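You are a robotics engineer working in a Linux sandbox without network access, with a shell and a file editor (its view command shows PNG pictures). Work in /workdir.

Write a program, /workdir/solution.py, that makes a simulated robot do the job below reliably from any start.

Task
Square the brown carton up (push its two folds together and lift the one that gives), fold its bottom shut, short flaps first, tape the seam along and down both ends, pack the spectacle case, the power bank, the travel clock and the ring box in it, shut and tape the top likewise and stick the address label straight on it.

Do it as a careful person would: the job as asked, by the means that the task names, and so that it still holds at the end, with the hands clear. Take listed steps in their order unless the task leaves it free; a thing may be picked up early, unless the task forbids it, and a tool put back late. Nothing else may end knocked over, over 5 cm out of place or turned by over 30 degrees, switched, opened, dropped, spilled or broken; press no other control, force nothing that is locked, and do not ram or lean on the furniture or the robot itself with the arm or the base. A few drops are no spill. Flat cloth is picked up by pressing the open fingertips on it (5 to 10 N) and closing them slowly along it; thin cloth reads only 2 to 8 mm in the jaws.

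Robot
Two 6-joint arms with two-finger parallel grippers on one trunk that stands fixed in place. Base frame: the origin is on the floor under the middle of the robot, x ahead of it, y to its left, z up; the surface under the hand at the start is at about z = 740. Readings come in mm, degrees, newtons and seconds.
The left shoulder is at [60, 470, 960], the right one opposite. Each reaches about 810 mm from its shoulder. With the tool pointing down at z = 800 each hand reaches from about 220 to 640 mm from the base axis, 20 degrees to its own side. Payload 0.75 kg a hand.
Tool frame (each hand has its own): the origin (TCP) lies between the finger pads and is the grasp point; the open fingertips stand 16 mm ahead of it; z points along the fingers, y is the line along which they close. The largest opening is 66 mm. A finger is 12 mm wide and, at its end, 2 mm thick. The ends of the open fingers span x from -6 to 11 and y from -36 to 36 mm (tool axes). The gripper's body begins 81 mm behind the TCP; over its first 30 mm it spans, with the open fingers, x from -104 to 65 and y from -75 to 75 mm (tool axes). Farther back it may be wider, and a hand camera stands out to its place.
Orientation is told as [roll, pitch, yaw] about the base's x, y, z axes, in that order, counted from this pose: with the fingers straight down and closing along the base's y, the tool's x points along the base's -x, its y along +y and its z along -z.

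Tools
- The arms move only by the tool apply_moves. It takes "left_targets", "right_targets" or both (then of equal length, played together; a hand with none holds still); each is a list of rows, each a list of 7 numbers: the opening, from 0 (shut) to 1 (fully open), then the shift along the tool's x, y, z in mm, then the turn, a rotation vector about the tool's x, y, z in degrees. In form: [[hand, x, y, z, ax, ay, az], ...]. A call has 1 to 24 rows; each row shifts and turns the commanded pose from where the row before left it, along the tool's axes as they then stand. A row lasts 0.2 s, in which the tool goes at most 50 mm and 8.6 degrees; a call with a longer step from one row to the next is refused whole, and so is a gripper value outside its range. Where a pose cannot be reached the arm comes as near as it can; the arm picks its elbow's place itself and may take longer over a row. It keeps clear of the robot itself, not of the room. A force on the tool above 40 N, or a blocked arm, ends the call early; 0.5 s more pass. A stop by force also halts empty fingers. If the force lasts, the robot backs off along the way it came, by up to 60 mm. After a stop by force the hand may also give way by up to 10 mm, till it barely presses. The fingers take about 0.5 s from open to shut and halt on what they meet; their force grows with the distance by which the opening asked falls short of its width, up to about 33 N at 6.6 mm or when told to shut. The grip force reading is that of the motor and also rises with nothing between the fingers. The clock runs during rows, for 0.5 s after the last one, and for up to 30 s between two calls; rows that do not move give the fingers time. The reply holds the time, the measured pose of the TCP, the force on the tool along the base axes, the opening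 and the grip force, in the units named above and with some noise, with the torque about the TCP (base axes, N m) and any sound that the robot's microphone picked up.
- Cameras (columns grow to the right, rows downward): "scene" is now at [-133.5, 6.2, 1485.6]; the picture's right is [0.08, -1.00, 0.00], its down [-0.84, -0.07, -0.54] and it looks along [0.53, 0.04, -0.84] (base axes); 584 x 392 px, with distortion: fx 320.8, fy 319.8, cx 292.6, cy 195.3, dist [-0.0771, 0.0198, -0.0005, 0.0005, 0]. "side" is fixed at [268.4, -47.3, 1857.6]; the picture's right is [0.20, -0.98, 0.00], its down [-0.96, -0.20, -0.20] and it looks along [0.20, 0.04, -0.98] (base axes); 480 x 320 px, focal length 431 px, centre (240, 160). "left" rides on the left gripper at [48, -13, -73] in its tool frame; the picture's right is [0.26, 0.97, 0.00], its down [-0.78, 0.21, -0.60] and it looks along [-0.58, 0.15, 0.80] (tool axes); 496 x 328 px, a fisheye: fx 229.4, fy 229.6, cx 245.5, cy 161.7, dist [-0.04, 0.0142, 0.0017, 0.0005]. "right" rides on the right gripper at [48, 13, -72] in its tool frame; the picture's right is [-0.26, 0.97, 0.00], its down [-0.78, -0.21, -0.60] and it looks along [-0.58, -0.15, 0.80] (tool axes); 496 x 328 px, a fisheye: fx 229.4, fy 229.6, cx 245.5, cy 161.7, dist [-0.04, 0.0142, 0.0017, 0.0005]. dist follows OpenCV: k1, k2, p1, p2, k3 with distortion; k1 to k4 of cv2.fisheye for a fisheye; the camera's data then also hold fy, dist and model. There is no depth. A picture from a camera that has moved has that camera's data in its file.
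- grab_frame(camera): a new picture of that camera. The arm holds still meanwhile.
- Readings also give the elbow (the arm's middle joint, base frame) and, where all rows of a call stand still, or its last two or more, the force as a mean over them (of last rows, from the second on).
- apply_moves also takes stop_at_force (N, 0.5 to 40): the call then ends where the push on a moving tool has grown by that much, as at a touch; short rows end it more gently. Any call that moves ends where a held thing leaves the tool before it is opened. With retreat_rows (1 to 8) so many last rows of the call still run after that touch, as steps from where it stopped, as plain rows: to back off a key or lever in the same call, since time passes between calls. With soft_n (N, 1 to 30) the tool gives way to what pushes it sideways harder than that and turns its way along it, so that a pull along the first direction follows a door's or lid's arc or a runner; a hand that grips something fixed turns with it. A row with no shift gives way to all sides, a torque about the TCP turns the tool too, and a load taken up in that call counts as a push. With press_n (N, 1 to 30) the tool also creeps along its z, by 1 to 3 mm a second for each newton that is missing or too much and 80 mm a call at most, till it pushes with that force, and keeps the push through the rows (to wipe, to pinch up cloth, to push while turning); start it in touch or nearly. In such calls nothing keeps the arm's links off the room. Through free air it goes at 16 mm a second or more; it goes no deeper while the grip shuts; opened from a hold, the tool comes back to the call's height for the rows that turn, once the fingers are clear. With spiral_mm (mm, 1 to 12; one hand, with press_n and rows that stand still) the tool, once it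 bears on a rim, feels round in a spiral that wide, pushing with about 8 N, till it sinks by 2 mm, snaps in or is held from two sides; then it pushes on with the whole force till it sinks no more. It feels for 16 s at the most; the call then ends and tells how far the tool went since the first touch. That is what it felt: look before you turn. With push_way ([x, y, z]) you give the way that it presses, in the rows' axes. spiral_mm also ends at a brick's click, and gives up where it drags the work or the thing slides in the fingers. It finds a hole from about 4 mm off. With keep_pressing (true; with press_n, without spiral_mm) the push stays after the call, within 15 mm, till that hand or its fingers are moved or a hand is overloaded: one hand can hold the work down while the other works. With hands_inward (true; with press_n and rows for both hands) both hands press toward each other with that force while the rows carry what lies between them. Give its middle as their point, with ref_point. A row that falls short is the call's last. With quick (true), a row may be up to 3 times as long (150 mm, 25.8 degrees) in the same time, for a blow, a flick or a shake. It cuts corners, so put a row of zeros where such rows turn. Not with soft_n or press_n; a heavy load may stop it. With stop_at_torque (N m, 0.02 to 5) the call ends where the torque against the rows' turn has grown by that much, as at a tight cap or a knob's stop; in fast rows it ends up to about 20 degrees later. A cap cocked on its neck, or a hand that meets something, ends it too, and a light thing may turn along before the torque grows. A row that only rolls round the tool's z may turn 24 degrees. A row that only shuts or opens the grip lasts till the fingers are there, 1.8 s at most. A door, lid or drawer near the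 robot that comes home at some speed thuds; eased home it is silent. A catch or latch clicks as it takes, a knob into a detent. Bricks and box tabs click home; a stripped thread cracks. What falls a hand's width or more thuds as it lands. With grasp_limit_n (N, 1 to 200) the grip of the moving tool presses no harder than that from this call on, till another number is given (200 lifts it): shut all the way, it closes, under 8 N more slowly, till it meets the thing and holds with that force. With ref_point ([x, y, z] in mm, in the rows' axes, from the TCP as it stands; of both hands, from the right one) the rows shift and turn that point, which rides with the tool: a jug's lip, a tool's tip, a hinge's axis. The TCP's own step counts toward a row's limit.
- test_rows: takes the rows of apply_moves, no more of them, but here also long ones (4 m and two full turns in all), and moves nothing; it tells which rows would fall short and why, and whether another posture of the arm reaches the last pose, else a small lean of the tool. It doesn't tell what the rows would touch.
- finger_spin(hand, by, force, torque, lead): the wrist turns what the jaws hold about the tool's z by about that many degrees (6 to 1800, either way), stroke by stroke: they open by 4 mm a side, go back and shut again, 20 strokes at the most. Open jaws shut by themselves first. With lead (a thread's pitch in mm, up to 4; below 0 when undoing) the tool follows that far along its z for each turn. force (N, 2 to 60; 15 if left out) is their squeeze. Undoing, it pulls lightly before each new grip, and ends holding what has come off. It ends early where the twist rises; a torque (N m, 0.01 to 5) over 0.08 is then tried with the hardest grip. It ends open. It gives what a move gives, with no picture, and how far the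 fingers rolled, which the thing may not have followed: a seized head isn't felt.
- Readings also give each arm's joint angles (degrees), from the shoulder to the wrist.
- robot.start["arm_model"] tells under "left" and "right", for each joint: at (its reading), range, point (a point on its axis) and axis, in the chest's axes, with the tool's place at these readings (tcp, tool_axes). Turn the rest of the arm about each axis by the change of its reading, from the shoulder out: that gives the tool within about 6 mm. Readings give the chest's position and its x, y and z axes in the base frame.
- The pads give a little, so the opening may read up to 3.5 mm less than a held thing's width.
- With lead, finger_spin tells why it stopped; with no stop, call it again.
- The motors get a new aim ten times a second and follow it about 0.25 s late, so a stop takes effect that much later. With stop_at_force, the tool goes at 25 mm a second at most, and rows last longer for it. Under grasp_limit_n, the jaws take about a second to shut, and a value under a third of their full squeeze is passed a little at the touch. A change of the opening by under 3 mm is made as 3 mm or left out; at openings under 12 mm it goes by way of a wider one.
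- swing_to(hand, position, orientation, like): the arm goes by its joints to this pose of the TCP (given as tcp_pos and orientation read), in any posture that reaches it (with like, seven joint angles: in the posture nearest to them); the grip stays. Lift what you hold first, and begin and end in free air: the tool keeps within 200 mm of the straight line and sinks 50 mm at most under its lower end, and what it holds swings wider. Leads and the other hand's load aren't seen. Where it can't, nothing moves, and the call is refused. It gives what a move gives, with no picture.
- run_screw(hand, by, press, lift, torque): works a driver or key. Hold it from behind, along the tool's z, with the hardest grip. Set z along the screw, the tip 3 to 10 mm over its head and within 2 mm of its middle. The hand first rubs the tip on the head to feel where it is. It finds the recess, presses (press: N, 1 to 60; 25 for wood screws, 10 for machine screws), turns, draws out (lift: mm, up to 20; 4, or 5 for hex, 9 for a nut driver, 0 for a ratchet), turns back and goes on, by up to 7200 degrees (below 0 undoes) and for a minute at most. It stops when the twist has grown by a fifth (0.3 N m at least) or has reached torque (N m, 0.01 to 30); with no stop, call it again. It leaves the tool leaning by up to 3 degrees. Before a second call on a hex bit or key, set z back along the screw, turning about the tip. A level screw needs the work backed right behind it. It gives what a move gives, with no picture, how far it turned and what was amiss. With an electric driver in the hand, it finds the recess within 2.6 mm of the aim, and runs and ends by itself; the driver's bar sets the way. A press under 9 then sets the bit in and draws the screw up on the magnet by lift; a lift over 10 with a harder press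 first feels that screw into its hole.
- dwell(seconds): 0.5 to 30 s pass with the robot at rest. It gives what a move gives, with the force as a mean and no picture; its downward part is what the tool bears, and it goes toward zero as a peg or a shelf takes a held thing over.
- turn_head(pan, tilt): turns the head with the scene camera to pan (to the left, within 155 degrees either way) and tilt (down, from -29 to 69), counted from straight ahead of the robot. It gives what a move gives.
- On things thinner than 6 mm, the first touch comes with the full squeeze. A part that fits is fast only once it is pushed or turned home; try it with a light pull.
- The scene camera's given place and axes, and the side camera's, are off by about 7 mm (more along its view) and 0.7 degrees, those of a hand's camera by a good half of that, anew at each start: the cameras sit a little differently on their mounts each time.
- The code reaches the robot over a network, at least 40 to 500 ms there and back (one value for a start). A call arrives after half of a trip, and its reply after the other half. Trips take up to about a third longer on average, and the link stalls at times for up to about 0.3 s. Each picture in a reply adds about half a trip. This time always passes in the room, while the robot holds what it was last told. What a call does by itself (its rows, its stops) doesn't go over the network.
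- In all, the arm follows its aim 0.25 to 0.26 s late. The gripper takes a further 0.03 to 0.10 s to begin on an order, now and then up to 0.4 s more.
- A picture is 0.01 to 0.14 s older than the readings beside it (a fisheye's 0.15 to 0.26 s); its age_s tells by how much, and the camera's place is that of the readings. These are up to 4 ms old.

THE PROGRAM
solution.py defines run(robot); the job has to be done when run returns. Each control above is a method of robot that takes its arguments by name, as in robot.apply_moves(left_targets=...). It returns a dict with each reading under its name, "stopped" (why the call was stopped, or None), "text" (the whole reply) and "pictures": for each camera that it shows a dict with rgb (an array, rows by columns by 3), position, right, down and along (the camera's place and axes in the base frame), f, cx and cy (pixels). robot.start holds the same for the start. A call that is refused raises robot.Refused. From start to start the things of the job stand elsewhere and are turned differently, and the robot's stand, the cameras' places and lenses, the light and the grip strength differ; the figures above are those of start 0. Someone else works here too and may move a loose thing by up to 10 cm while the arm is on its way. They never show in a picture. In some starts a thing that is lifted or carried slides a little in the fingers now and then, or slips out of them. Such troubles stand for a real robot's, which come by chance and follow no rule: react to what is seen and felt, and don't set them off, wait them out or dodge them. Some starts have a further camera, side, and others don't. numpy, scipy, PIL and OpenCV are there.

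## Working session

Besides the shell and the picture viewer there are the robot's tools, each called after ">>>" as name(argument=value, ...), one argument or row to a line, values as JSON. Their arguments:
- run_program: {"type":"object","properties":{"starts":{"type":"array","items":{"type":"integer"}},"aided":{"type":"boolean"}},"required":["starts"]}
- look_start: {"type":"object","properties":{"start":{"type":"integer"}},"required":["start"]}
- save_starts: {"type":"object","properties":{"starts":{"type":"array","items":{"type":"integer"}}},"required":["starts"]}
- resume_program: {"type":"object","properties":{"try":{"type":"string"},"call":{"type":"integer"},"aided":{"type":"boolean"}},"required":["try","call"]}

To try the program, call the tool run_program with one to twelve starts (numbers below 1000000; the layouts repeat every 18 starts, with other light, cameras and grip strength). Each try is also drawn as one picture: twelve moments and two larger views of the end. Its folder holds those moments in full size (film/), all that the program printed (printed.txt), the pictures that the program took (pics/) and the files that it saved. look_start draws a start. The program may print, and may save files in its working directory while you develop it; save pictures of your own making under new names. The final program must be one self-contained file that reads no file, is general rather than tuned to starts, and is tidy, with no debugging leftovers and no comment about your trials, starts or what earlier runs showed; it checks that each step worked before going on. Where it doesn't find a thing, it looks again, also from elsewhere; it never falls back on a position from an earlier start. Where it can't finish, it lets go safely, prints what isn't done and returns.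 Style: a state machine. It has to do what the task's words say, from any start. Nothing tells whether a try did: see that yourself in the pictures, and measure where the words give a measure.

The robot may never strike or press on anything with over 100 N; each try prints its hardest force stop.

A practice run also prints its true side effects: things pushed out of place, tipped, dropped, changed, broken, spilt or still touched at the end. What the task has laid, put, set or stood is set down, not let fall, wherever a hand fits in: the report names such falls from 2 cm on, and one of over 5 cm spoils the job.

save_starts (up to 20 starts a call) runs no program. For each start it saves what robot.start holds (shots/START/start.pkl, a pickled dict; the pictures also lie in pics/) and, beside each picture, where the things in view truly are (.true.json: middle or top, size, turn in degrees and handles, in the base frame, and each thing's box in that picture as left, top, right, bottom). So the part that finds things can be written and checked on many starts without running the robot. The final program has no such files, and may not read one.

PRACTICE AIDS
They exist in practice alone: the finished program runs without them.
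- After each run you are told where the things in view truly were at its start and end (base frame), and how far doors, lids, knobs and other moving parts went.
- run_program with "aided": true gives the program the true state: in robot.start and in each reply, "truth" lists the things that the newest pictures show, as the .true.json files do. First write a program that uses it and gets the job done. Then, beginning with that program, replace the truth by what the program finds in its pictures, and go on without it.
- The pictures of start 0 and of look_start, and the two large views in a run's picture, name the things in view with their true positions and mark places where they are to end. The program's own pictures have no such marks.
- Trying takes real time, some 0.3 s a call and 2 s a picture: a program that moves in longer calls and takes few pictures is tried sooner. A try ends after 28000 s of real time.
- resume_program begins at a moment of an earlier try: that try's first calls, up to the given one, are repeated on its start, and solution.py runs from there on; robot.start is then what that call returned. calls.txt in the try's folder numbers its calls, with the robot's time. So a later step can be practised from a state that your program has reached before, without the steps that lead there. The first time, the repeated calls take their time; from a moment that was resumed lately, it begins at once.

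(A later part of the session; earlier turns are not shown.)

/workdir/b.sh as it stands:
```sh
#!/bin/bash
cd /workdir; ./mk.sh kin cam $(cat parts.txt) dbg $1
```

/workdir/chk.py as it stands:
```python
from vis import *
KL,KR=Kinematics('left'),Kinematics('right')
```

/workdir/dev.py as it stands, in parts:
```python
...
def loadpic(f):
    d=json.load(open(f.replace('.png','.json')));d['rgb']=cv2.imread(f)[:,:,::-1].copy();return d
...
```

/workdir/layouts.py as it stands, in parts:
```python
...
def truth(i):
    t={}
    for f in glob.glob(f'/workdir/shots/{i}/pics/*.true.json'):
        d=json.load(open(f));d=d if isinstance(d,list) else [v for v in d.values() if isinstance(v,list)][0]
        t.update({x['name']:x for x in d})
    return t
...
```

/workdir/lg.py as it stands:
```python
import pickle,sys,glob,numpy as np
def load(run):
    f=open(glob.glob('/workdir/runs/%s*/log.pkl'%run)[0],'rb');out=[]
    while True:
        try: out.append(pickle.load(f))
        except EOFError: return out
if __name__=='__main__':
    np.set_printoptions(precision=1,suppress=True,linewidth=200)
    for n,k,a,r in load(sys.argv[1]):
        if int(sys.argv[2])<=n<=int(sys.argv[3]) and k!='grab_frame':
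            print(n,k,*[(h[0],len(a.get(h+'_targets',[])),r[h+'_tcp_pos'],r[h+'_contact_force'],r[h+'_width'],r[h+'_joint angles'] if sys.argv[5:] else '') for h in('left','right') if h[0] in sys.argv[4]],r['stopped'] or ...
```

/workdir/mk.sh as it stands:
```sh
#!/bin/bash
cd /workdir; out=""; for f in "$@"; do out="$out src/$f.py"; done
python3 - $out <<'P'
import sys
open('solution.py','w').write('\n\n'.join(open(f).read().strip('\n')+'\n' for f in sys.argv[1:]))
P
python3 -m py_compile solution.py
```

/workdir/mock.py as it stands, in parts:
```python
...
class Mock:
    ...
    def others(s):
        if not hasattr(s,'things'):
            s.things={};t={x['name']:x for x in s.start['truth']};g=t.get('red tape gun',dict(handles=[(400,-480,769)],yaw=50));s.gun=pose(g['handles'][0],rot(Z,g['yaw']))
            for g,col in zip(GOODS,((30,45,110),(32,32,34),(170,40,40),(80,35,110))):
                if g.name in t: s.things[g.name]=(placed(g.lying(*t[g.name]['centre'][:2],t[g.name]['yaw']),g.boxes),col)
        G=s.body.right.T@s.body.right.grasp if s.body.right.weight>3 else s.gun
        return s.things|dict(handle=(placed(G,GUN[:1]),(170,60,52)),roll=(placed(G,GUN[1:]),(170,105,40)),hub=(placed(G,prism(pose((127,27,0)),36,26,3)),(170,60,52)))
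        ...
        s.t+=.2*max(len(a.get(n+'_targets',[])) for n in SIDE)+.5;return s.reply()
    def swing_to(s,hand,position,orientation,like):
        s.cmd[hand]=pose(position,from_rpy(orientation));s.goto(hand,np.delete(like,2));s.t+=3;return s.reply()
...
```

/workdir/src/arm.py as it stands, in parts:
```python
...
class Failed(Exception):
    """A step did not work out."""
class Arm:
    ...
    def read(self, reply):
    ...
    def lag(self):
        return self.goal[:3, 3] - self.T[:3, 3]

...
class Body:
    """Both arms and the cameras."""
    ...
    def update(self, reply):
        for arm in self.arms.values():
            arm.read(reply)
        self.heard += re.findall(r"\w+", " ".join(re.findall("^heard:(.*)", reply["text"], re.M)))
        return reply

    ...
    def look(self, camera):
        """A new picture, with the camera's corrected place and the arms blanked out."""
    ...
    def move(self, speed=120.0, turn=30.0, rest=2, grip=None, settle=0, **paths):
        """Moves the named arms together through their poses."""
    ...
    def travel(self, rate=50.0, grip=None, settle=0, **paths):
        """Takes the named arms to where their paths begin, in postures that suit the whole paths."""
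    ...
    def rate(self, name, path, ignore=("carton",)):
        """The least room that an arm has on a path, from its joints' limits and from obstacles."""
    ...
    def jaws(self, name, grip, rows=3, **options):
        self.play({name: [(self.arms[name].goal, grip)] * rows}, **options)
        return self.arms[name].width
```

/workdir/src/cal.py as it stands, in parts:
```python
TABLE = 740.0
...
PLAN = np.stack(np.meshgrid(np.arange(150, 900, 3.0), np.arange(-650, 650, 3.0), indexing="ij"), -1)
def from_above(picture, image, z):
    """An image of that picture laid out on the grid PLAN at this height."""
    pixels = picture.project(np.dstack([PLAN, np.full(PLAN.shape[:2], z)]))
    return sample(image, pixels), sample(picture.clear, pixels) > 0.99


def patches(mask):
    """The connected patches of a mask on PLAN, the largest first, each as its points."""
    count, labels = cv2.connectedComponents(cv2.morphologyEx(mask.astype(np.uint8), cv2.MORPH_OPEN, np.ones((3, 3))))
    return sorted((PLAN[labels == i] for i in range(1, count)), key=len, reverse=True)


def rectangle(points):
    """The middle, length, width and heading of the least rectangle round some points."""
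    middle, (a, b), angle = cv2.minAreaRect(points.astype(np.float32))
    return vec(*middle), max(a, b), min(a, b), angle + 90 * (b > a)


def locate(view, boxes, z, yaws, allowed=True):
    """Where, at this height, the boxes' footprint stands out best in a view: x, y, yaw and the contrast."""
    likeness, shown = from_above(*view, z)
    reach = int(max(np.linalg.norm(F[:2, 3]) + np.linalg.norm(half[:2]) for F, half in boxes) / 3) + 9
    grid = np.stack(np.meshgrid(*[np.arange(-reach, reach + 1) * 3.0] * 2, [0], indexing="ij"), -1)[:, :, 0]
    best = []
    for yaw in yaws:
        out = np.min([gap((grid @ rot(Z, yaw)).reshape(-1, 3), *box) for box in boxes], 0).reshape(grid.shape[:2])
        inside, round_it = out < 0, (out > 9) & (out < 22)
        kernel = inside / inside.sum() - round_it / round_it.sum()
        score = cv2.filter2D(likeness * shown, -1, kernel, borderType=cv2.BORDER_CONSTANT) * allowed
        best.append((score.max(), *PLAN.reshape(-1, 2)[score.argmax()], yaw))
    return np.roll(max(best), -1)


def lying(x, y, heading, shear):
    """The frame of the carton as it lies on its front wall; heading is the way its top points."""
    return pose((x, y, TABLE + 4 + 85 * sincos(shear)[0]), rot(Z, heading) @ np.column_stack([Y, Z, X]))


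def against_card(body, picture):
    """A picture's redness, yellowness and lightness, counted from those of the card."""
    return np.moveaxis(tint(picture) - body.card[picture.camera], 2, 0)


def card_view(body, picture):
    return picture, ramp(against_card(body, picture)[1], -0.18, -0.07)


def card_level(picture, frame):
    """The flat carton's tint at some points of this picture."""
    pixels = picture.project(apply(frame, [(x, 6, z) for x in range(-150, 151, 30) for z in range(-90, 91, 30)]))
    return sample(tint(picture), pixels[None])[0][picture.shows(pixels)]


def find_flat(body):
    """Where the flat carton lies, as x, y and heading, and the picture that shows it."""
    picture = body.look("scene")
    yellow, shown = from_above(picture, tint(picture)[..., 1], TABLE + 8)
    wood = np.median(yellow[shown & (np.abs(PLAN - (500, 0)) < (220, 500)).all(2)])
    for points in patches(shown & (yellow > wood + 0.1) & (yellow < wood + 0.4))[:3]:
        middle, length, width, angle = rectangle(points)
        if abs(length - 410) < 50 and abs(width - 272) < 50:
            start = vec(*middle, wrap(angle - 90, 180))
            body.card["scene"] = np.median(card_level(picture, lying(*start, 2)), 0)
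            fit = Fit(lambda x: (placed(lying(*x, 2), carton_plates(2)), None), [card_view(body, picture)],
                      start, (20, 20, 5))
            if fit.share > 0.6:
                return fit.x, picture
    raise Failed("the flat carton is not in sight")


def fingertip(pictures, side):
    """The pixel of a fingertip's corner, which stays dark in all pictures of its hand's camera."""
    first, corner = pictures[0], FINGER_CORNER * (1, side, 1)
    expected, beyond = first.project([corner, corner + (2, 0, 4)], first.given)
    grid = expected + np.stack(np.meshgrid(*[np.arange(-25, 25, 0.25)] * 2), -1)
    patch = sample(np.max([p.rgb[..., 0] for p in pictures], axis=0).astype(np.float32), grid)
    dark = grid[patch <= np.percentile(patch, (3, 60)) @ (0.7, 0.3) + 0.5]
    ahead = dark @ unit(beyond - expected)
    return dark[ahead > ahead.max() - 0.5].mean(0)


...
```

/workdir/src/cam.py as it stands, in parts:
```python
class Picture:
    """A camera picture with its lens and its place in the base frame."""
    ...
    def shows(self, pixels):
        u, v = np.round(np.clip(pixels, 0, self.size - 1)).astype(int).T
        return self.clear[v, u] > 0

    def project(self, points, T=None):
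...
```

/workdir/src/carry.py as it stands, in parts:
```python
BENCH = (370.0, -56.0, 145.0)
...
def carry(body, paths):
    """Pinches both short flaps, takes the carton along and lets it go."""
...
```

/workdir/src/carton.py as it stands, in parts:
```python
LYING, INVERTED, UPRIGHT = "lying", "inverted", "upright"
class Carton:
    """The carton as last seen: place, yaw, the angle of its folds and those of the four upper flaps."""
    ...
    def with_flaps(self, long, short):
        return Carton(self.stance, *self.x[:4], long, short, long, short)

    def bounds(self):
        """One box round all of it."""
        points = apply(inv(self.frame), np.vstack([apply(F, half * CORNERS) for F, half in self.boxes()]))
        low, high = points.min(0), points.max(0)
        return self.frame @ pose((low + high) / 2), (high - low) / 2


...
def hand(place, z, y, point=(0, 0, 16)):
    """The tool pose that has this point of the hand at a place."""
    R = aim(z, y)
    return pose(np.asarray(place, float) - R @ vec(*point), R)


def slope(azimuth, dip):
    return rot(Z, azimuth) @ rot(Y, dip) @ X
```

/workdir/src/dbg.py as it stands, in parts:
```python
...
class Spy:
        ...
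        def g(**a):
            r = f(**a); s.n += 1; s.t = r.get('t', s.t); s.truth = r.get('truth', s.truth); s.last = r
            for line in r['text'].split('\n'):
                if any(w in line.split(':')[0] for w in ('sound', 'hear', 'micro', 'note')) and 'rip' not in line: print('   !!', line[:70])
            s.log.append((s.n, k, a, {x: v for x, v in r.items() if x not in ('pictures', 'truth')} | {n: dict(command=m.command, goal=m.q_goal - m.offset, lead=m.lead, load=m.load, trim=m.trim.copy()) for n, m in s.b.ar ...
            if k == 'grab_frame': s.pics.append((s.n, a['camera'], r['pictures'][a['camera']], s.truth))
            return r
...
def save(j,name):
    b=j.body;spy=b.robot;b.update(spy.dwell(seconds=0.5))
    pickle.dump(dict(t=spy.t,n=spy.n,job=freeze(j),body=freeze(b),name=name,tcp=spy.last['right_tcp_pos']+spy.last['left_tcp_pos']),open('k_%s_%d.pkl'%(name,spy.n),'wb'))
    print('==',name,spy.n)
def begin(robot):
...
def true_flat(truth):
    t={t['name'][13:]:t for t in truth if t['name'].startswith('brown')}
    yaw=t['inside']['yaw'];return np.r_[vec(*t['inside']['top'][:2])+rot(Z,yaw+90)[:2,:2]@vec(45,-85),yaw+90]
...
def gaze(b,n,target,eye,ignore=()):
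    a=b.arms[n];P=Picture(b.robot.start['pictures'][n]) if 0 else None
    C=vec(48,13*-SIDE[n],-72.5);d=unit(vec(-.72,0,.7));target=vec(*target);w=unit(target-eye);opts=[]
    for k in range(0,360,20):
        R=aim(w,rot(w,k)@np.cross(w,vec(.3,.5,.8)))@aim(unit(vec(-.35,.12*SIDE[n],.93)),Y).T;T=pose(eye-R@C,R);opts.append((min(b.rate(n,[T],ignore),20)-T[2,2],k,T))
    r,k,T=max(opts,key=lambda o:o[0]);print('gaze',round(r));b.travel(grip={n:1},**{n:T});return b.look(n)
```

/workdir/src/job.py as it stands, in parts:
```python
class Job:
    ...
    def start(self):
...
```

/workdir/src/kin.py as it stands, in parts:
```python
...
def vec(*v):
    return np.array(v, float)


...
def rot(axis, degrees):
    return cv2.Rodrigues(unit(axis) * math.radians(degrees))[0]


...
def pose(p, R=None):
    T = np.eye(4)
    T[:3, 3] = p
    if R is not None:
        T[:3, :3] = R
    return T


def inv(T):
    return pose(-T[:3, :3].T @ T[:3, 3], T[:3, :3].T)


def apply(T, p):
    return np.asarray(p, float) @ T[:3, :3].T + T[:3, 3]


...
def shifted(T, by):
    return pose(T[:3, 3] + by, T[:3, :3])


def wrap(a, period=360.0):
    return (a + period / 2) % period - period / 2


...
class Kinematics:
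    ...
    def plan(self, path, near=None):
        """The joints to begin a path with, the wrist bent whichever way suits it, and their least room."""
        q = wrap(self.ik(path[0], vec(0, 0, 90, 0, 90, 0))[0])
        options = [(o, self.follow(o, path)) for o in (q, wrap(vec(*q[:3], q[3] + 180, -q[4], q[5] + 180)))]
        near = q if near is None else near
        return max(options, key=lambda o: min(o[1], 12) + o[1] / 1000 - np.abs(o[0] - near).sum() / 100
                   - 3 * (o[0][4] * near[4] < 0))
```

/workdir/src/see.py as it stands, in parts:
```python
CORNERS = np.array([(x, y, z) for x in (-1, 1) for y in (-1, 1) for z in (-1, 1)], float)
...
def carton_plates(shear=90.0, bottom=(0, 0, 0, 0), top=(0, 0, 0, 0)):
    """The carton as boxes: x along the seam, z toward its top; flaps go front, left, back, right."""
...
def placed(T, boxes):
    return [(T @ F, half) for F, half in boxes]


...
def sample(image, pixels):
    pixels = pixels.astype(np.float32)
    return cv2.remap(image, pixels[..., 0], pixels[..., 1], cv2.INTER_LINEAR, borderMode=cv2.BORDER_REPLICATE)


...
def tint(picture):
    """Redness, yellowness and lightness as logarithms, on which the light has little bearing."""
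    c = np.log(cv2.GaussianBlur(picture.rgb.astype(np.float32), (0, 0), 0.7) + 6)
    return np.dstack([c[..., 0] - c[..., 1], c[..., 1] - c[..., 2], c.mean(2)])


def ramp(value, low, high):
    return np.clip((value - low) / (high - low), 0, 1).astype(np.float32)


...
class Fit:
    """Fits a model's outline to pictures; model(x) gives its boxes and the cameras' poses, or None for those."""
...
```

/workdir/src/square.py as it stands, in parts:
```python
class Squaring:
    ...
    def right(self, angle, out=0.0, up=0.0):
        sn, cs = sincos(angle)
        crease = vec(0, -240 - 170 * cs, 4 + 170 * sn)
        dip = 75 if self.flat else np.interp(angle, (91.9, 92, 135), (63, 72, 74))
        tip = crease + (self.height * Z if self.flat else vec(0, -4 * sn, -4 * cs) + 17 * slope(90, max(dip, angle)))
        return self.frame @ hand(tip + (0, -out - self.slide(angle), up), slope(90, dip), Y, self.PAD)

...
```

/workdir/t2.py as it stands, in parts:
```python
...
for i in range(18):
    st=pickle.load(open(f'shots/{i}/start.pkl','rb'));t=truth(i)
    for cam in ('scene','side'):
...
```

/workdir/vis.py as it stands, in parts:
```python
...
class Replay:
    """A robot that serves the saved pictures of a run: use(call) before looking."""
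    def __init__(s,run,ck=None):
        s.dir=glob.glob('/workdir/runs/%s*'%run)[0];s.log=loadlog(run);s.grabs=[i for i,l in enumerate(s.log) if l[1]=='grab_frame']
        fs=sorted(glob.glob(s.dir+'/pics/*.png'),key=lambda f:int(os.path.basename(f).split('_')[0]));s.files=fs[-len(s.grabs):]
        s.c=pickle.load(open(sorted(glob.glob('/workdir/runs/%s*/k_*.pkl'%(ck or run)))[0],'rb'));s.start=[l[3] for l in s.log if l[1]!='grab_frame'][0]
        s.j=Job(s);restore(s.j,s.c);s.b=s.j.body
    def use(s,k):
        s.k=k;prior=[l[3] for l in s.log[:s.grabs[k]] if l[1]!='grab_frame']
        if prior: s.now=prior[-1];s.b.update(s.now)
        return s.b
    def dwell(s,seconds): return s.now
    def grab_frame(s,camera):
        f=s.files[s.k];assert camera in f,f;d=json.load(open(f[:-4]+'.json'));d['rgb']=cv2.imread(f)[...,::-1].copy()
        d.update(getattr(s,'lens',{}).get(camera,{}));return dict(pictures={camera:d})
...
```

>>> run_program(
  starts=[2,13],
)

```text
start 2: the program ran to its end; ended at 1501 s after 640 calls; force stops 1, the hardest at 43 N; side effects: none; picture: runs/088_start2/film.png
truly, at the start (base frame, mm): spectacle case middle [355.0, 240.0, 757.0], turned 14.0 degrees; brown carton inside top [424.0, 34.0, 828.0], turned -119.0 degrees; power bank middle [434.0, 351.0, 751.0], turned 99.0 degrees; travel clock middle [560.0, 360.0, 753.0], turned -4.0 degrees; ring box middle [549.0, 258.0, 757.0], turned -47.0 degrees; address label middle [664.0, -377.0, 815.0], turned -115.0 degrees; brown carton back bottom flap middle [298.0, -90.0, 752.0], turned to 0.0 degrees (shut 90.0, open 0.0); brown carton back wall middle [380.0, -136.0, 752.0], turned to 178.0 degrees (shut 90.0, open 0.0); brown carton front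 bottom flap middle [381.0, 58.0, 742.0], turned to 0.0 degrees (shut 90.0, open 0.0); brown carton left bottom flap middle [402.0, 87.0, 749.0], turned to 0.0 degrees (shut 90.0, open 0.0); brown carton left wall middle [480.0, 43.0, 749.0], turned to 2.0 degrees (shut 90.0, open 0.0); brown carton back top flap middle [462.0, -181.0, 752.0], turned to 0.0 degrees (shut 90.0, open 0.0); brown carton front top flap middle [545.0, -33.0, 742.0], turned to 0.0 degrees (shut 90.0, open 0.0); brown carton left top flap middle [559.0, -1.0, 749.0], turned to 0.0 degrees (shut 90.0, open 0.0)
truly, at the end (base frame, mm): brown carton middle [315.0, -130.0, 792.0], turned 145.0 degrees; power bank middle [420.0, -94.0, 758.0], turned -36.0 degrees; travel clock middle [308.0, -14.0, 760.0], turned 54.0 degrees; ring box middle [364.0, -54.0, 796.0], turned -125.0 degrees; address label middle [664.0, -377.0, 815.0], turned -115.0 degrees
truly, parts that move: brown carton back bottom flap turns from 90 (shut) to 0 (open) degrees: 0 at the start, 0 to 90.3 on the way, 90 at the end; brown carton back wall turns from 90 (shut) to 0 (open) degrees: 178 at the start, 45.9 to 178 on the way, 90.4 at the end; brown carton front bottom flap turns from 90 (shut) to 0 (open) degrees: 0 at the start, 0 to 90.3 on the way, 90 at the end; brown carton left bottom flap turns from 90 (shut) to 0 (open) degrees: 0 at the start, -2.5 to 148.1 on the way, 89.7 at the end; brown carton left wall turns from 90 (shut) to 0 (open) degrees: 2 at the start, 2 to 134.1 on the way, 89.6 at the end; brown carton back top flap turns from 90 (shut) to 0 (open) degrees: 0 at the start, -0.8 to 90.3 on the way, 90.2 at the end; brown carton front top flap turns from 90 (shut) to 0 (open) degrees: 0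 at the start, 0 to 90.3 on the way, 90.2 at the end; brown carton left top flap turns from 90 (shut) to 0 (open) degrees: 0 at the start, -0.7 to 143.8 on the way, 89.9 at the end
15] rip
#261 [120 -34  60] [119 -36] [  9 -15]
#262 [119 -35  50] [116 -41] [ 11 -13]
   !! heard: snap
#263 [116 -34  43] [117 -41] [ 13 -12] snap
#264 [165 -52  30] [166 -56] [0 0]
#265 [190  60  16] [192  59] [0 0]
== lay_gun 269
  seat [ 2.6  2.7 -2.5] 0.52/39
== flip 284
gaze 21
gaze 21
  see 380 -12 169 90 6 -1 2 1 0.90/90
== take_good 324
  spect left [351.1 242.2  14.1] 0.97 0.47/38
  spect left [350.1 239.6  14.4] 0.93 0.48/41
== stow 341
  seat [-0.2  0.6 -1. ] 0.59/45
  stowed 1.0 8
== take_good 362
== stow 382
  seat [-0.2 -1.1 -1.2] 0.82/47
  stowed 0.51 15
== take_good 402
  trave left [555.5 362.5  -4.6] 0.60 0.88/36
  trave left [555.7 363.2  -3.2] 0.31 0.73/44
== stow 420
  seat [ 1.1 -0.5  2.1] 0.64/38
  stowed 0.46 15
== take_good 444
== stow 462
  seat [-0.2  1.   1.5] 0.91/49
  stowed 1.0 15
== bench 482
  rooms [(25, 0, 1), (23, -22, 1)]
  held 2.4 2.4
== bench 501
== fold_short 502
short 5.235057408465599
  see 360 -59 145 88 2 87 -2 87 0.76/83
== fold_long 523
ROOM right 3.3582533009410156 [ 57.3 -14.2 132.   -3.5  22.5   5.5]
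long 3.6680850157418945
  see 358 -59 145 89 49 88 55 88 0.85/86
== take_gun 546
  gun scene [ 375.4 -470.9   38.3] 0.91/39
  gun right [ 375.3 -469.2   39.3] 0.73/93
  gun right [ 375.6 -469.2   39.6] 0.64/83
== tape 561
  seat [ 0.7 -0.9 -1.4] 0.65/37
#576 [-148  -52  -32] [-147  -53] [0 0]
#577 [-137  -52  -32] [-139  -56] [0 0]
#578 [-136  -52  -32] [-136  -55] [0 0] rip
#579 [-136  -50  -32] [-129  -53] [-3 -2]
#580 [-129  -48  -32] [-125  -51] [-12  -7]
#581 [-125  -30  -32] [-124  -37] [-12  -7] snap rip
#582 [-124   -9  -32] [-124  -17] [-12  -7] rip
#583 [-124   10  -32] [-124    3] [-12  -7] rip
#584 [-136    4  -32] [-137    1] [0 0]
#586 [-113   10    5] [-120   13] [0 0]
#587 [-105   10    5] [-107   14] [0 0] rip
#588 [-105   12    5] [-107   13] [0 0]
#589 [-20  13   8] [-21  13] [0 0] rip rip rip
#595 [120  13  12] [125   7] [0 0] rip rip rip
#596 [121  13  25] [122  12] [0 0]
#598 [132  -7  60] [132  -8] [0 0]
#599 [136  -8  60] [131  -8] [0 0]
#600 [131  -8  60] [125 -11] [ 2 -3] rip
#601 [125  -4  60] [119  -7] [  7 -12]
#602 [119 -10  60] [119 -14] [  7 -12]
#603 [119 -23  60] [118 -23] [  7 -12] rip
#604 [118 -39  60] [117 -37] [  9 -15] snap rip
#605 [117 -39  50] [115 -43] [ 11 -13]
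   !! heard: snap
#606 [115 -36  43] [116 -44] [ 13 -12] snap
#607 [165 -52  30] [163 -54] [0 0]
#608 [190  60  16] [188  57] [0 0]
== lay_gun 612
  seat [ 1.1  4.8 -3. ] 0.45/34
== label 626
gaze 21
gaze 21

start 13: the program ran to its end; ended at 8 s after 5 calls; force stops 0; side effects: none; picture: runs/088_start13/film.png
truly, at the start (base frame, mm): brown carton middle [422.0, 46.0, 742.0], turned -94.0 degrees; spectacle case middle [352.0, 259.0, 757.0], turned -32.0 degrees; brown carton inside top [378.0, 48.0, 828.0], turned -94.0 degrees; power bank middle [612.0, 373.0, 751.0], turned -19.0 degrees; travel clock middle [299.0, 379.0, 753.0], turned -134.0 degrees; ring box middle [454.0, 417.0, 757.0], turned 130.0 degrees; address label middle [650.0, -352.0, 815.0], turned -116.0 degrees; brown carton back bottom flap middle [318.0, -118.0, 752.0], turned to 0.0 degrees (shut 90.0, open 0.0); brown carton back wall middle [411.0, -124.0, 752.0], turned to 178.0 degrees (shut 90.0, open 0.0); brown carton front bottom flap middle [329.0, 52.0, 742.0], turned to 0.0 degrees (shut 90.0, open 0.0); brown carton left bottom flap middle [335.0, 87.0, 749.0], turned to 0.0 degrees (shut 90.0, open 0.0); brown carton left wall middle [425.0, 81.0, 749.0], turned to 2.0 degrees (shut 90.0, open 0.0); brown carton back top flap middle [505.0, -130.0, 752.0], turned to 0.0 degrees (shut 90.0, open 0.0); brown carton front top flap middle [516.0, 39.0, 742.0], turned to 0.0 degrees (shut 90.0, open 0.0); brown carton left top flap middle [514.0, 75.0, 749.0], turned to 0.0 degrees (shut 90.0, open 0.0); red tape gun middle [455.0, -379.0, 769.0], turned 66.0 degrees
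truly, at the end (base frame, mm): brown carton middle [422.0, 46.0, 742.0], turned -94.0 degrees; spectacle case middle [352.0, 259.0, 757.0], turned -32.0 degrees; brown carton inside top [378.0, 48.0, 828.0], turned -94.0 degrees; power bank middle [612.0, 373.0, 751.0], turned -19.0 degrees; travel clock middle [299.0, 379.0, 753.0], turned -134.0 degrees; ring box middle [454.0, 417.0, 757.0], turned 130.0 degrees; address label middle [650.0, -352.0, 815.0], turned -116.0 degrees
truly, parts that move: brown carton back bottom flap turns from 90 (shut) to 0 (open) degrees: 0 at the start, 0 to 0 on the way, 0 at the end; brown carton back wall turns from 90 (shut) to 0 (open) degrees: 178 at the start, 178 to 178 on the way, 178 at the end; brown carton front bottom flap turns from 90 (shut) to 0 (open) degrees: 0 at the start, 0 to 0 on the way, 0 at the end; brown carton left bottom flap turns from 90 (shut) to 0 (open) degrees: 0 at the start, 0 to 0 on the way, 0 at the end; brown carton left wall turns from 90 (shut) to 0 (open) degrees: 2 at the start, 2 to 2 on the way, 2 at the end; brown carton back top flap turns from 90 (shut) to 0 (open) degrees: 0 at the start, 0 to 0 on the way, 0 at the end; brown carton front top flap turns from 90 (shut) to 0 (open) degrees: 0 at the start, 0 to 0 on the way, 0 at the end; brown carton left top flap turns from 90 (shut) to 0 (open) degrees: 0 at the start, 0 to 0 on the way, 0 at the end
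FAILED start the flat carton is not in sight call 5
```

```bash
cd /workdir; head -48 runs/088_start2/printed.txt | grep -v '^#' | cut -c1-130; cat > a1.py <<'EOF'
from vis import *
r=Replay('088_start2');g=lambda f:(255*(cv2.imread(f)/255.)**.7).astype('uint8')
N=[os.path.basename(f)[:-4] for f in r.files];ks=[i for i,gi in enumerate(r.grabs) if 284<r.log[gi][0]<303 and 'scene' not in N[i]][:2]+[len(N)-2,len(N)-1]
f=sorted(glob.glob('runs/088_start13/pics/*scene.png'))[-1]
P=Picture(loadpic(f));y,sh=from_above(P,tint(P)[...,1],748);print(np.median(y[sh&(np.abs(PLAN-(500,0))<(220,500)).all(2)]))
Y_=cv2.resize(np.clip((y[::-1,::-1])*400,0,255).astype('uint8'),(496,328))
cv2.imwrite('v/m.png',cv2.resize(np.vstack([np.hstack([g(r.files[k]) for k in ks[:2]]+[cv2.resize(g(f),(496,328))]),np.hstack([g(r.files[k]) for k in ks[2:]]+[np.dstack([Y_]*3)])]),None,fx=.87,fy=.87,interpolation=cv2.INTER_AREA))
EOF
python3 a1.py
```

```text
cal 1.01 0.25
== square 53
  z 743.5 753.5 406.0
1.0 6.5
  see 424 -52 -29 25 0.82/68
== square 81
  see 398 -92 -27 92 0.65/63
== square 109
== stand 110
  rooms [(11, -22, 1), (-3, -32, 1)]
  rooms [(22, -32, 1), (20, -40, 1)]
  held 2.4 2.4
== stand 128
  rooms [(21, -12, 1), (17, -12, 1)]
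TIGHT left [369, 42, -6]
TIGHT right [367, 47, -4]
stopped: stopped in row 3 (left hand): the force on the tool passed its limit at 43 N (the readings are from after the 
  held 2.4 2.8
== bench 151
  rooms [(25, 0, 1), (24, -12, 1)]
  held 2.4 2.4
== bench 166
== fold_short 167
short 0.8323025182164245
  see 368 -56 145 89 0 87 -3 87 0.75/103
== fold_long 183
long 4.541611336015762
  see 367 -55 146 90 51 88 55 87 0.84/102
== take_gun 204
  gun scene [ 373.9 -470.8   38.4] 0.91/40
  gun right [ 373.5 -469.2   39.5] 0.69/85
  gun right [ 374.2 -469.2   39.7] 0.66/87
== tape 219
  seat [0.7 1.4 0. ] 0.46/27
0.16350695
```

View /workdir/v/m.png

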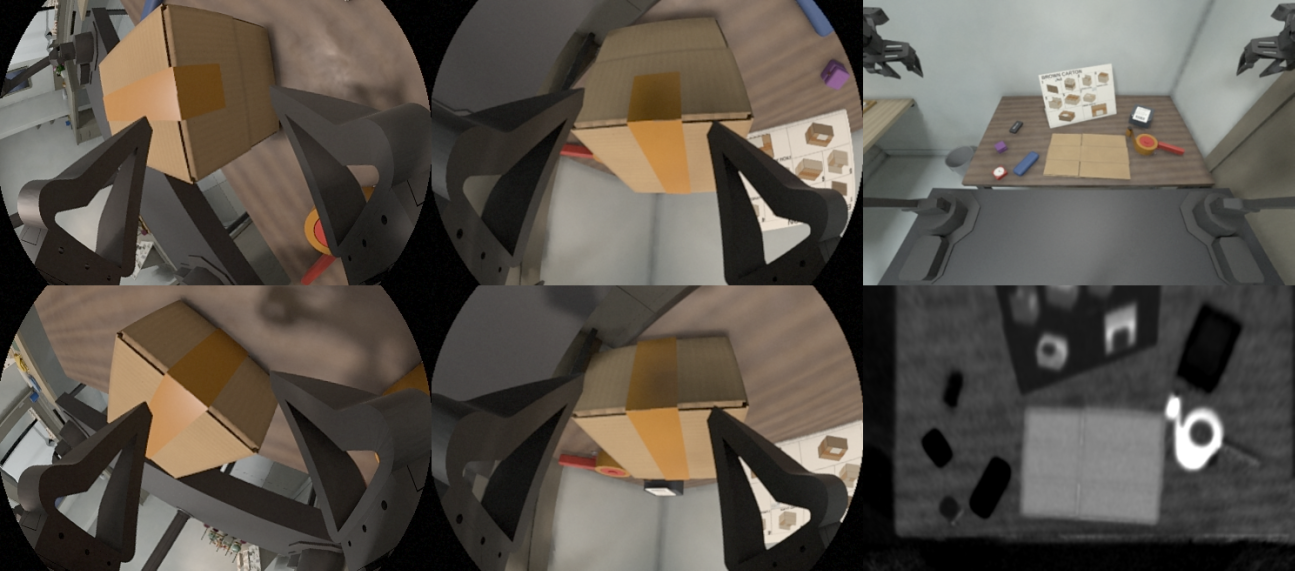

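```bash
cd /workdir; cat > a1.py <<'EOF'
from vis import *
print([(i,round(s['pictures']['scene']['f']),round(s['pictures']['left']['f']),s['pictures']['scene']['rgb'].shape[1],round(s['pictures']['scene']['position'][2]),'side' in s['pictures']) for i in range(18) for s in [pickle.load(open(f'shots/{i}/start.pkl','rb'))]])
f=sorted(glob.glob('runs/088_start13/pics/*scene.png'))[-1]
P=Picture(loadpic(f));y,sh=from_above(P,tint(P)[...,1],748);w=np.median(y[sh&(np.abs(PLAN-(500,0))<(220,500)).all(2)]);print(P.focal,P.T[:3,3])
for pts in patches(sh&(y>w+.1)&(y<w+.4))[:2]: print(rectangle(pts))
EOF
python3 a1.py
```

```text
[(0, 321, 229, 584, 1486, True), (1, 303, 229, 584, 1491, True), (2, 244, 229, 584, 1484, True), (3, 330, 229, 584, 1498, True), (4, 244, 229, 584, 1494, True), (5, 298, 229, 584, 1493, True), (6, 282, 229, 584, 1506, True), (7, 262, 229, 584, 1499, True), (8, 299, 229, 584, 1492, True), (9, 243, 229, 584, 1494, True), (10, 287, 229, 584, 1511, True), (11, 242, 229, 584, 1500, True), (12, 296, 229, 584, 1494, True), (13, 243, 229, 584, 1491, True), (14, 290, 229, 584, 1497, True), (15, 286, 229, 584, 1499, True), (16, 268, 229, 584, 1485, True), (17, 307, 229, 584, 1499, True)]
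[242.7 242. ] [-124.8    0.1 1495.9]
(array([ 424.1, -134. ]), 608.48583984375, 298.38800048828125, 90.69027715921402)
(array([ 785.6, -126.7]), 109.09857940673828, 87.27887725830078, 108.4349479675293)
```

```bash
cd /workdir; python3 - <<'EOF'
s=open('/workdir/src/cal.py').read()
a=s.index('def patches(mask)');b=s.index('def locate(')
s=s[:a]+s[b:]
a=s.index('    yellow, shown = from_above(picture, tint');b=s.index('def fingertip')
s=s[:a]+'''    yellow = tint(picture)[..., 1]
    above, shown = from_above(picture, yellow, TABLE + 8)
    yellow -= np.median(above[shown & (np.abs(PLAN - (500, 0)) < (220, 500)).all(2)])
    view = picture, ramp(yellow, 0.07, 0.14) * ramp(-yellow, -0.45, -0.35)
    start = locate(view, [(np.eye(4), vec(136, 205, 1))], TABLE + 8, range(-90, 90, 4))[:3]
    body.card["scene"] = np.median(card_level(picture, lying(*start, 2)), 0)
    fit = Fit(lambda x: (placed(lying(*x, 2), carton_plates(2)), None), [card_view(body, picture)], start, (20, 20, 5))
    if fit.share < 0.6:
        raise Failed("the flat carton is not in sight")
    return fit.x, picture


'''+s[b:]
open('/workdir/src/cal.py','w').write(s)
EOF
cat > a1.py <<'EOF'
from vis import *
import time
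class R:
    def __init__(s,i): s.start=pickle.load(open(f'shots/{i}/start.pkl','rb'))
    def grab_frame(s,camera): return s.start
for i in range(18):
    b=Body(R(i));t=time.time()
    from layouts import truth
    try: x=find_flat(b)[0];print(i,(x-true_flat(list(truth(i).values()))).round().astype(int),end=' ')
    except Failed: print(i,'X',end=' ')
print(time.time()-t)
r=Replay('085','085');g=lambda f:(255*(cv2.imread(f)/255.)**.8).astype('uint8')
z=lambda k,x,y:cv2.resize(g(r.files[k])[y:y+150,x:x+170],None,fx=2.5,fy=2.5,interpolation=cv2.INTER_CUBIC)
cv2.imwrite('v/m.png',np.hstack([z(8,165,0),z(9,120,0),z(10,160,20)]))
EOF
python3 a1.py
```

```text
0 [3 5 0] 1 [17  5  0] 2 [1 9 0] 3 [ 7 12  1] 4 [7 2 0] 5 [12 -3 -1] 6 [ 8  2 -1] 7 [ 4 -5  0] 8 [-11  -8  -1] 9 [15 -8  0] 10 [2 3 0] 11 [11 -7  0] 12 [12 -5 -1] 13 [9 0 0] 14 [-13 -18   0] 15 [12 13  0] 16 [ 7 -1  0] 17 [0 5 0] 0.6551203727722168
```

View /workdir/v/m.png

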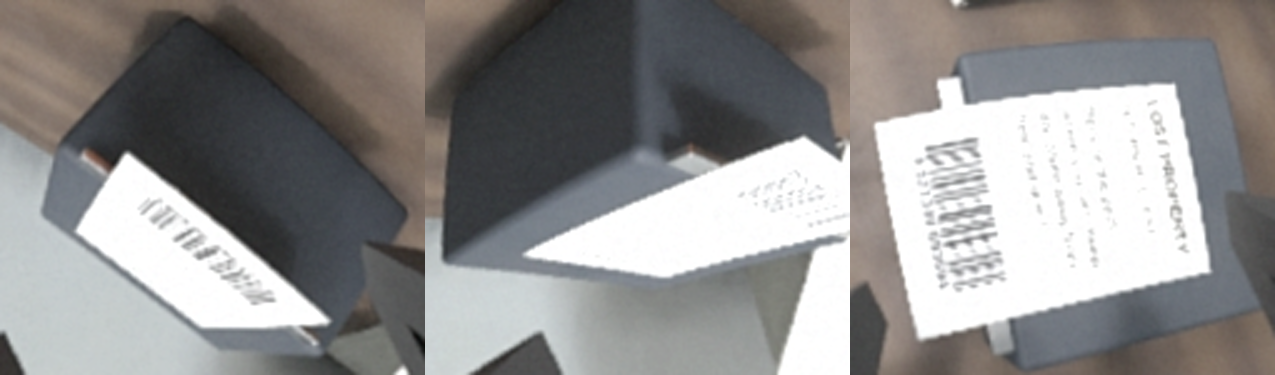

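```bash
cd /workdir; cat > src/label.py <<'EOF'
LABEL = [(np.eye(4), vec(57, 38, 0.3))]
FEEDER = (pose((26, 0, -38)), vec(56, 52, 37))


def label_view(body, picture):
    red, yellow, light = against_card(body, picture)
    return picture, ramp(light, -0.1, 0.25) * ramp(-red - yellow, 0.1, 0.3)


def label_lying(x, y, yaw):
    """The frame of the label on its feeder; its free end is the one toward the robot."""
    return pose((x, y, TABLE + 75), rot(Z, wrap(yaw, 180)))


def see_label(body, camera, guess=None):
    view = label_view(body, body.look(camera))
    if guess is None:
        guess = locate(view, LABEL, TABLE + 75, range(-90, 90, 6), PLAN[..., 1] < -240)[:3]
    reaches = (4, 3, 3) if camera == "scene" else (24, 12, 6, 3)
    fit = Fit(lambda x: (placed(label_lying(*x), LABEL), None), [view], guess, (10, 10, 5), reaches)
    print('  label', camera, fit.x.round(1), '%.2f/%d' % (fit.share, fit.agreed))
    if fit.share < 0.4:
        raise Failed("the label is not where it should be")
    return fit.x


def on_label(frame, dip, flip, along=-45.0, back=0.0):
    """The hand with its fingertips at a place of the label, closing on its two faces."""
    return frame @ hand((along, 0, 0), slope(0, dip), flip * slope(0, dip - 90), (1, 0, 16 + back))
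EOF
echo "see arm cal carton square carry fold gun tape goods label job" > parts.txt
cat > a1.py <<'EOF'
from vis import *
from layouts import truth
class R:
    def __init__(s,i): s.start=pickle.load(open(f'shots/{i}/start.pkl','rb'))
    def grab_frame(s,camera): return s.start
b=Body(R(0));del b.obstacles['tools'];c=Carton(UPRIGHT,*BENCH).with_flaps(90,90);b.obstacles['carton']=c.bounds()
for az in (0,180):
  for side in (1,-1):
    print(az,side,[[[round(b.right.kin.plan([on_label(shifted(c.rim@pose((x*(1-az/90),side*44,4),rot(Z,az)),h*Z),dip,f) for h in(90,0)])[1]) for f in(1,-1)] for dip in (25,35,45)] for x in (0,-45)])
for i in (0,1,2,3,4,5,9,11,12,13,15,16):
    t=truth(i);b=Body(R(i));del b.obstacles['tools'];b.obstacles['carton']=c.bounds();find_flat(b);l=t['address label'];F=label_lying(*l['centre'][:2],l['yaw']+90);g=t.get('red tape gun')
    if g: G=pose(g['handles'][0],rot(Z,g['yaw']));b.obstacles.update(h=(G,vec(64,11,16)),r=(G@pose((127,27,0)),vec(50,50,25)),n=(G@pose((210,-20,0)),vec(36,26,29)))
    print(i,F[:2,3],round(l['yaw']+90),[[round(b.rate('right',[on_label(F,dip,f,back=k) for k in(60,0)],())) for f in(1,-1)] for dip in (25,35,45)],end='');see_label(b,'scene')
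EOF
python3 a1.py
```

```text
0 1 [[[16, 16], [21, 21], [26, 22]], [[11, 11], [16, 17], [22, 22]]]
0 -1 [[[-16, -14], [-13, -11], [-9, -7]], [[-36, -34], [-31, -30], [-26, -25]]]
180 1 [[[19, 19], [24, 24], [21, 28]], [[15, 14], [20, 20], [23, 25]]]
180 -1 [[[-5, -5], [1, -1], [3, 1]], [[-19, -21], [-16, -18], [-12, -14]]]
0 [ 642. -410.] 30 [[33, 33], [32, 32], [25, 24]]  label scene [ 888. -431.   60.] 0.00/0Traceback (most recent call last):
  File "/workdir/a1.py", line 13, in <module>
    print(i,F[:2,3],round(l['yaw']+90),[[round(b.rate('right',[on_label(F,dip,f,back=k) for k in(60,0)],())) for f in(1,-1)] for dip in (25,35,45)],end='');see_label(b,'scene')
                                                                                                                                                            ~~~~~~~~~^^^^^^^^^^^
  File "/workdir/src/label.py", line 23, in see_label
    raise Failed("the label is not where it should be")
dev.Failed: the label is not where it should be
```

```bash
cd /workdir; sed -i 's/PLAN\[..., 1\] < -240)/(np.abs(PLAN - (640, -420)) < (180, 170)).all(2))/' src/label.py; sed -i '/^for az in/,+2d; s/,end=..);see_label(b,.scene.)/,end="")\n    try: see_label(b,"scene")\n    except Failed: pass/' a1.py; python3 a1.py
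```

```text
0 [ 642. -410.] 30 [[33, 33], [32, 32], [25, 24]]  label scene [ 816. -587.  -90.] 0.00/0
1 [ 605. -410.] 0 [[-1, -1], [19, 19], [9, 9]]  label scene [ 819. -587.  -84.] 0.00/0
2 [ 664. -377.] -25 [[28, 28], [31, 31], [32, 32]]  label scene [ 651. -275.   84.] 0.00/0
3 [ 644. -387.] 4 [[0, 0], [15, 15], [5, 5]]  label scene [ 648.5 -374.     2.7] 1.00/8
4 [ 674. -356.] -5 [[-5, -5], [15, 15], [16, 16]]  label scene [ 780. -266.    6.] 0.00/0
5 [ 719. -375.] -9 [[-1, -1], [15, 15], [20, 20]]  label scene [ 819. -587.   84.] 0.00/0
9 [ 566. -449.] -2 [[-1, -1], [19, 19], [10, 10]]  label scene [ 819. -539.   24.] 0.00/0
11 [ 703. -361.] -27 [[22, 21], [24, 24], [25, 25]]  label scene [ 774. -389.    0.] 0.00/0
12 [ 725. -362.] -10 [[0, 0], [15, 15], [22, 23]]  label scene [ 819. -587.   78.] 0.00/0
13 [ 650. -352.] -26 [[0, 0], [15, 15], [30, 30]]  label scene [ 609. -281.    6.] 0.00/0
15 [ 640. -454.] 18 [[34, 35], [27, 27], [17, 17]]  label scene [ 735. -410.    6.] 0.00/0
16 [ 659. -383.] 5 [[35, 35], [20, 20], [4, 4]]  label scene [ 690. -275.   18.] 0.00/0
```

```bash
cd /workdir; cat > a1.py <<'EOF'
from vis import *
from layouts import truth
class R:
    def __init__(s,i): s.start=pickle.load(open(f'shots/{i}/start.pkl','rb'))
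    def grab_frame(s,camera): return s.start
for i in range(18):
    t=truth(i);b=Body(R(i));x,P=find_flat(b);l=t['address label'];F=label_lying(*l['centre'][:2],l['yaw']+90)
    A=np.moveaxis(against_card(b,P),0,2).copy();px=P.project(apply(F,[(x,y,0) for x in(-30,-10,10,30) for y in(-15,0,15)]));fx=P.project(apply(F,[(72,0,0),(20,47,0),(20,-47,0)]))
    if i%3==0: print(i,P.shows(px).sum(),np.median(sample(A,px[None])[0],0),np.median(sample(A,fx[None])[0],0))
r=Replay('085','085')
for k,cam,gs in ((6,'scene',None),(10,'right',(728,-362,-10))):
    b=r.use(k);b.right.held=[];P=b.look(cam);A=np.moveaxis(against_card(b,P),0,2).copy();F=label_lying(728,-362,-10);px=P.project(apply(F,[(x,y,0) for x in(-30,-10,10,30) for y in(-15,0,15)]));fx=P.project(apply(F,[(68,0,0),(20,47,0),(20,-47,0),(-70,0,0)]))
    print(P.shows(px).sum(),np.median(sample(A,px[None])[0],0),sample(A,fx[None])[0].ravel());see_label(b,cam,gs)
EOF
python3 a1.py
```

```text
0 0 [-0.2 -0.3 -0.6] [-0.2 -0.3 -0.6]
3 8 [-0.2 -0.3  0.5] [-0.2 -0.3 -0.4]
6 0 [-0.2 -0.3  0.5] [-0.2 -0.3 -1.6]
9 0 [-0.2 -0.3  0.5] [-0.2 -0.3 -0.8]
12 0 [-0.2 -0.3  0.4] [-0.2 -0.3  0.2]
15 0 [-0.2 -0.3  0.5] [-0.2 -0.3 -0.1]
12 [-0.2 -0.3  0.5] [-0.2 -0.3 -0.  -0.3 -0.4 -0.6 -0.3 -0.4 -0.7 -0.3 -0.4 -1.3]
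  label scene [ 733.  -361.9   -8.6] 1.00/23
12 [-0.2 -0.3  0.7] [-0.3 -0.4 -0.2 -0.3 -0.4 -0.1 -0.3 -0.4 -0.5 -0.1 -0.2  0. ]
  label right [ 728.8 -362.6   -9.4] 0.91/50
```

```bash
cd /workdir; sed -i 's/ramp(light, -0.1, 0.25) \* ramp(-red/ramp(light, 0.0, 0.3) * ramp(-red/; s/along=-45.0/along=-43.0/' src/label.py; cat > src/e42.py <<'EOF'
def run(robot):
    j,s=begin(robot);b=j.body;R=b.right;c=j.carton;R.carry()
    if type(robot).__name__=='Mock': robot.others();robot.things['label']=(placed(label_lying(725,-362,-10),LABEL),(240,240,240))
    x=see_label(b,'scene');F=label_lying(*x);f=max((1,-1),key=lambda f:R.kin.plan([on_label(F,35,f)])[1]);print(f)
    b.travel(grip={'right':1},right=[on_label(F,55,f,-25,100),on_label(F,35,f)])
    F=label_lying(*see_label(b,'right',x))
    b.move(right=on_label(F,35,f,back=35),grip=.4,speed=60,settle=1.5);b.look('right')
    b.move(right=on_label(F,35,f),speed=20,settle=1.2);b.look('right');save(j,'at')
    tl=lambda:print(R.width,R.lag().round(),[(t['name'][:18],t['centre'],t['yaw'],t['tilt'],t['foot_top_z']) for t in b.robot.truth or [] if 'address' in t['name']])
    b.jaws('right',0,5);b.look('right');tl()
    for h in (10,35,90):
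        b.move(right=shifted(on_label(F,35,f),h*Z),speed=20);b.look('right');tl()
    b.obstacles['carton']=c.bounds();R.held=[apply(inv(on_label(np.eye(4),0,f)),LABEL[0][1]*CORNERS)]
    T=shifted(on_label(c.rim@pose((0,44,4),rot(Z,180)),35,f),120*Z);b.travel(right=T,rate=35);R.held=[];b.look('right');tl()
    p=apply(T,(0,0,50));gaze(b,'left',p,p-170*c.rim[:3,1]+10*Z);tl();save(j,'held')
EOF
./b.sh e42; python3 mock.py 085_start12 613 | tail -12
```

```text
-1
  label right [ 723.7 -361.   -10. ] 1.00/57
== at 624
2.5 [ 0. -0.  0.] [('address label', [725.0, -362.0, 815.0], -100.0, 0, [814.0, 816.0])]
2.5 [ 0. -0. -0.] [('address label', [725.0, -362.0, 815.0], -100.0, 0, [814.0, 816.0])]
2.5 [0. 0. 0.] [('address label', [725.0, -362.0, 815.0], -100.0, 0, [814.0, 816.0])]
2.5 [ 0. -0. -0.] [('address label', [725.0, -362.0, 815.0], -100.0, 0, [814.0, 816.0])]
2.5 [ 0. -0. -0.] [('address label', [725.0, -362.0, 815.0], -100.0, 0, [814.0, 816.0])]
gaze 20
2.5 [ 0. -0. -0.] [('address label', [725.0, -362.0, 815.0], -100.0, 0, [814.0, 816.0])]
== held 646
mock done t=1520 calls=35
```

>>> resume_program(
  try="085_start12",
  call=613,
  aided=true,
)

```text
start 12: the program ran to its end; ended at 1547 s after 37 calls; force stops 0; side effects: parcel label is still touched; picture: runs/089_start12/film.png
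truly, at the start (base frame, mm): brown carton middle [353.0, 62.0, 742.0], turned -79.0 degrees; spectacle case middle [350.0, 266.0, 757.0], turned -17.0 degrees; brown carton inside top [309.0, 54.0, 828.0], turned -79.0 degrees; power bank middle [438.0, 388.0, 751.0], turned -66.0 degrees; travel clock middle [487.0, 261.0, 753.0], turned 83.0 degrees; ring box middle [609.0, 309.0, 757.0], turned 79.0 degrees; address label middle [725.0, -362.0, 815.0], turned -100.0 degrees; brown carton back bottom flap middle [293.0, -122.0, 752.0], turned to 0.0 degrees (shut 90.0, open 0.0); brown carton front bottom flap middle [261.0, 45.0, 742.0], turned to 0.0 degrees (shut 90.0, open 0.0); brown carton back wall middle [385.0, -105.0, 752.0], turned to 178.0 degrees (shut 90.0, open 0.0); brown carton left bottom flap middle [258.0, 80.0, 749.0], turned to 0.0 degrees (shut 90.0, open 0.0); brown carton left wall middle [347.0, 97.0, 749.0], turned to 2.0 degrees (shut 90.0, open 0.0); brown carton back top flap middle [477.0, -87.0, 752.0], turned to 0.0 degrees (shut 90.0, open 0.0); brown carton front top flap middle [445.0, 80.0, 742.0], turned to 0.0 degrees (shut 90.0, open 0.0); brown carton left top flap middle [435.0, 113.0, 749.0], turned to 0.0 degrees (shut 90.0, open 0.0); red tape gun middle [503.0, -365.0, 769.0], turned 50.0 degrees
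truly, at the end (base frame, mm): brown carton middle [336.0, -134.0, 792.0], turned 149.0 degrees; power bank middle [441.0, -93.0, 758.0], turned 149.0 degrees; ring box middle [379.0, -56.0, 796.0], turned 60.0 degrees; address label middle [345.0, -90.0, 938.0], turned -121.0 degrees; brown carton back top flap middle [404.0, -23.0, 843.0], turned to 90.2 degrees (shut 90.0, open 0.0); brown carton front top flap middle [358.0, -97.0, 843.0], turned to 90.1 degrees (shut 90.0, open 0.0); brown carton right top flap middle [314.0, -19.0, 839.0], turned to 89.9 degrees (shut 90.0, open 0.0); brown carton left top flap middle [448.0, -101.0, 839.0], turned to 89.9 degrees (shut 90.0, open 0.0); brown carton back wall middle [426.0, 14.0, 792.0], turned to 90.1 degrees (shut 90.0, open 0.0); brown carton right wall middle [277.0, 4.0, 792.0], turned to 89.9 degrees (shut 90.0, open 0.0); brown carton left wall middle [485.0, -123.0, 792.0], turned to 89.9 degrees (shut 90.0, open 0.0); brown carton right bottom flap middle [314.0, -19.0, 745.0], turned to 89.7 degrees (shut 90.0, open 0.0); red tape gun middle [504.0, -361.0, 769.0], turned 50.0 degrees
truly, parts that move: brown carton back bottom flap turns from 90 (shut) to 0 (open) degrees: 0 at the start, 0 to 0 on the way, 0 at the end; brown carton front bottom flap turns from 90 (shut) to 0 (open) degrees: 0 at the start, 0 to 0 on the way, 0 at the end; brown carton back wall turns from 90 (shut) to 0 (open) degrees: 178 at the start, 90.1 to 178 on the way, 90.1 at the end; brown carton left bottom flap turns from 90 (shut) to 0 (open) degrees: 0 at the start, 0 to 89.8 on the way, 89.7 at the end; brown carton left wall turns from 90 (shut) to 0 (open) degrees: 2 at the start, 2 to 89.9 on the way, 89.9 at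 the end; brown carton back top flap turns from 90 (shut) to 0 (open) degrees: 0 at the start, 0 to 90.3 on the way, 90.2 at the end; brown carton front top flap turns from 90 (shut) to 0 (open) degrees: 0 at the start, 0 to 90.3 on the way, 90.1 at the end; brown carton left top flap turns from 90 (shut) to 0 (open) degrees: 0 at the start, 0 to 90 on the way, 89.9 at the end
resumed 085_start12/k_label_613.pkl 0.3
  label scene [ 733.  -361.9   -8.4] 1.00/23
-1
  label right [ 727.9 -363.2   -9.3] 0.98/56
== at 628
0.3 [ -4.   1. -11.] [('address label', [728.0, -362.0, 825.0], -100.0, 0, [815.0, 836.0])]
0.0 [-2.  1. -2.] [('address label', [722.0, -362.0, 833.0], -100.0, 30, [815.0, 851.0])]
0.0 [1. 2. 7.] [('address label', [722.0, -363.0, 834.0], -100.0, 18, [815.0, 853.0])]
0.0 [-0. -0.  5.] [('address label', [711.0, -358.0, 870.0], -99.0, 47, [830.0, 909.0])]
0.0 [ 2.  2. -3.] [('address label', [345.0, -91.0, 937.0], -121.0, 47, [898.0, 977.0])]
gaze 20
0.0 [ 2.  1. -3.] [('address label', [345.0, -91.0, 938.0], -121.0, 47, [898.0, 978.0])]
== held 650
```

```bash
cd /workdir; cat > a1.py <<'EOF'
from vis import *
r=Replay('089','085');g=lambda f:(255*(cv2.imread(f)/255.)**.8).astype('uint8')
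I=[cv2.resize(g(f)[0:260,70:420],None,fx=.92,fy=.92,interpolation=cv2.INTER_AREA) for f in r.files[2:10]]
cv2.imwrite('v/m.png',np.vstack([np.hstack(I[:4]),np.hstack(I[4:])]))
for l in r.log:
    if l[1]=='apply_moves' and 626<l[0]<640: print(l[0],l[3]['right_contact_force'],l[3]['right_width'],re.findall('heard.*',l[3]['text']))
EOF
python3 a1.py
```

```text
629 [2.1, 0.2, 4.6] 0.6 []
632 [0.2, -1.2, -0.2] 0.0 []
635 [2.9, 0.8, -3.4] 0.0 []
638 [8.5, 3.6, -1.8] 0.0 []
```

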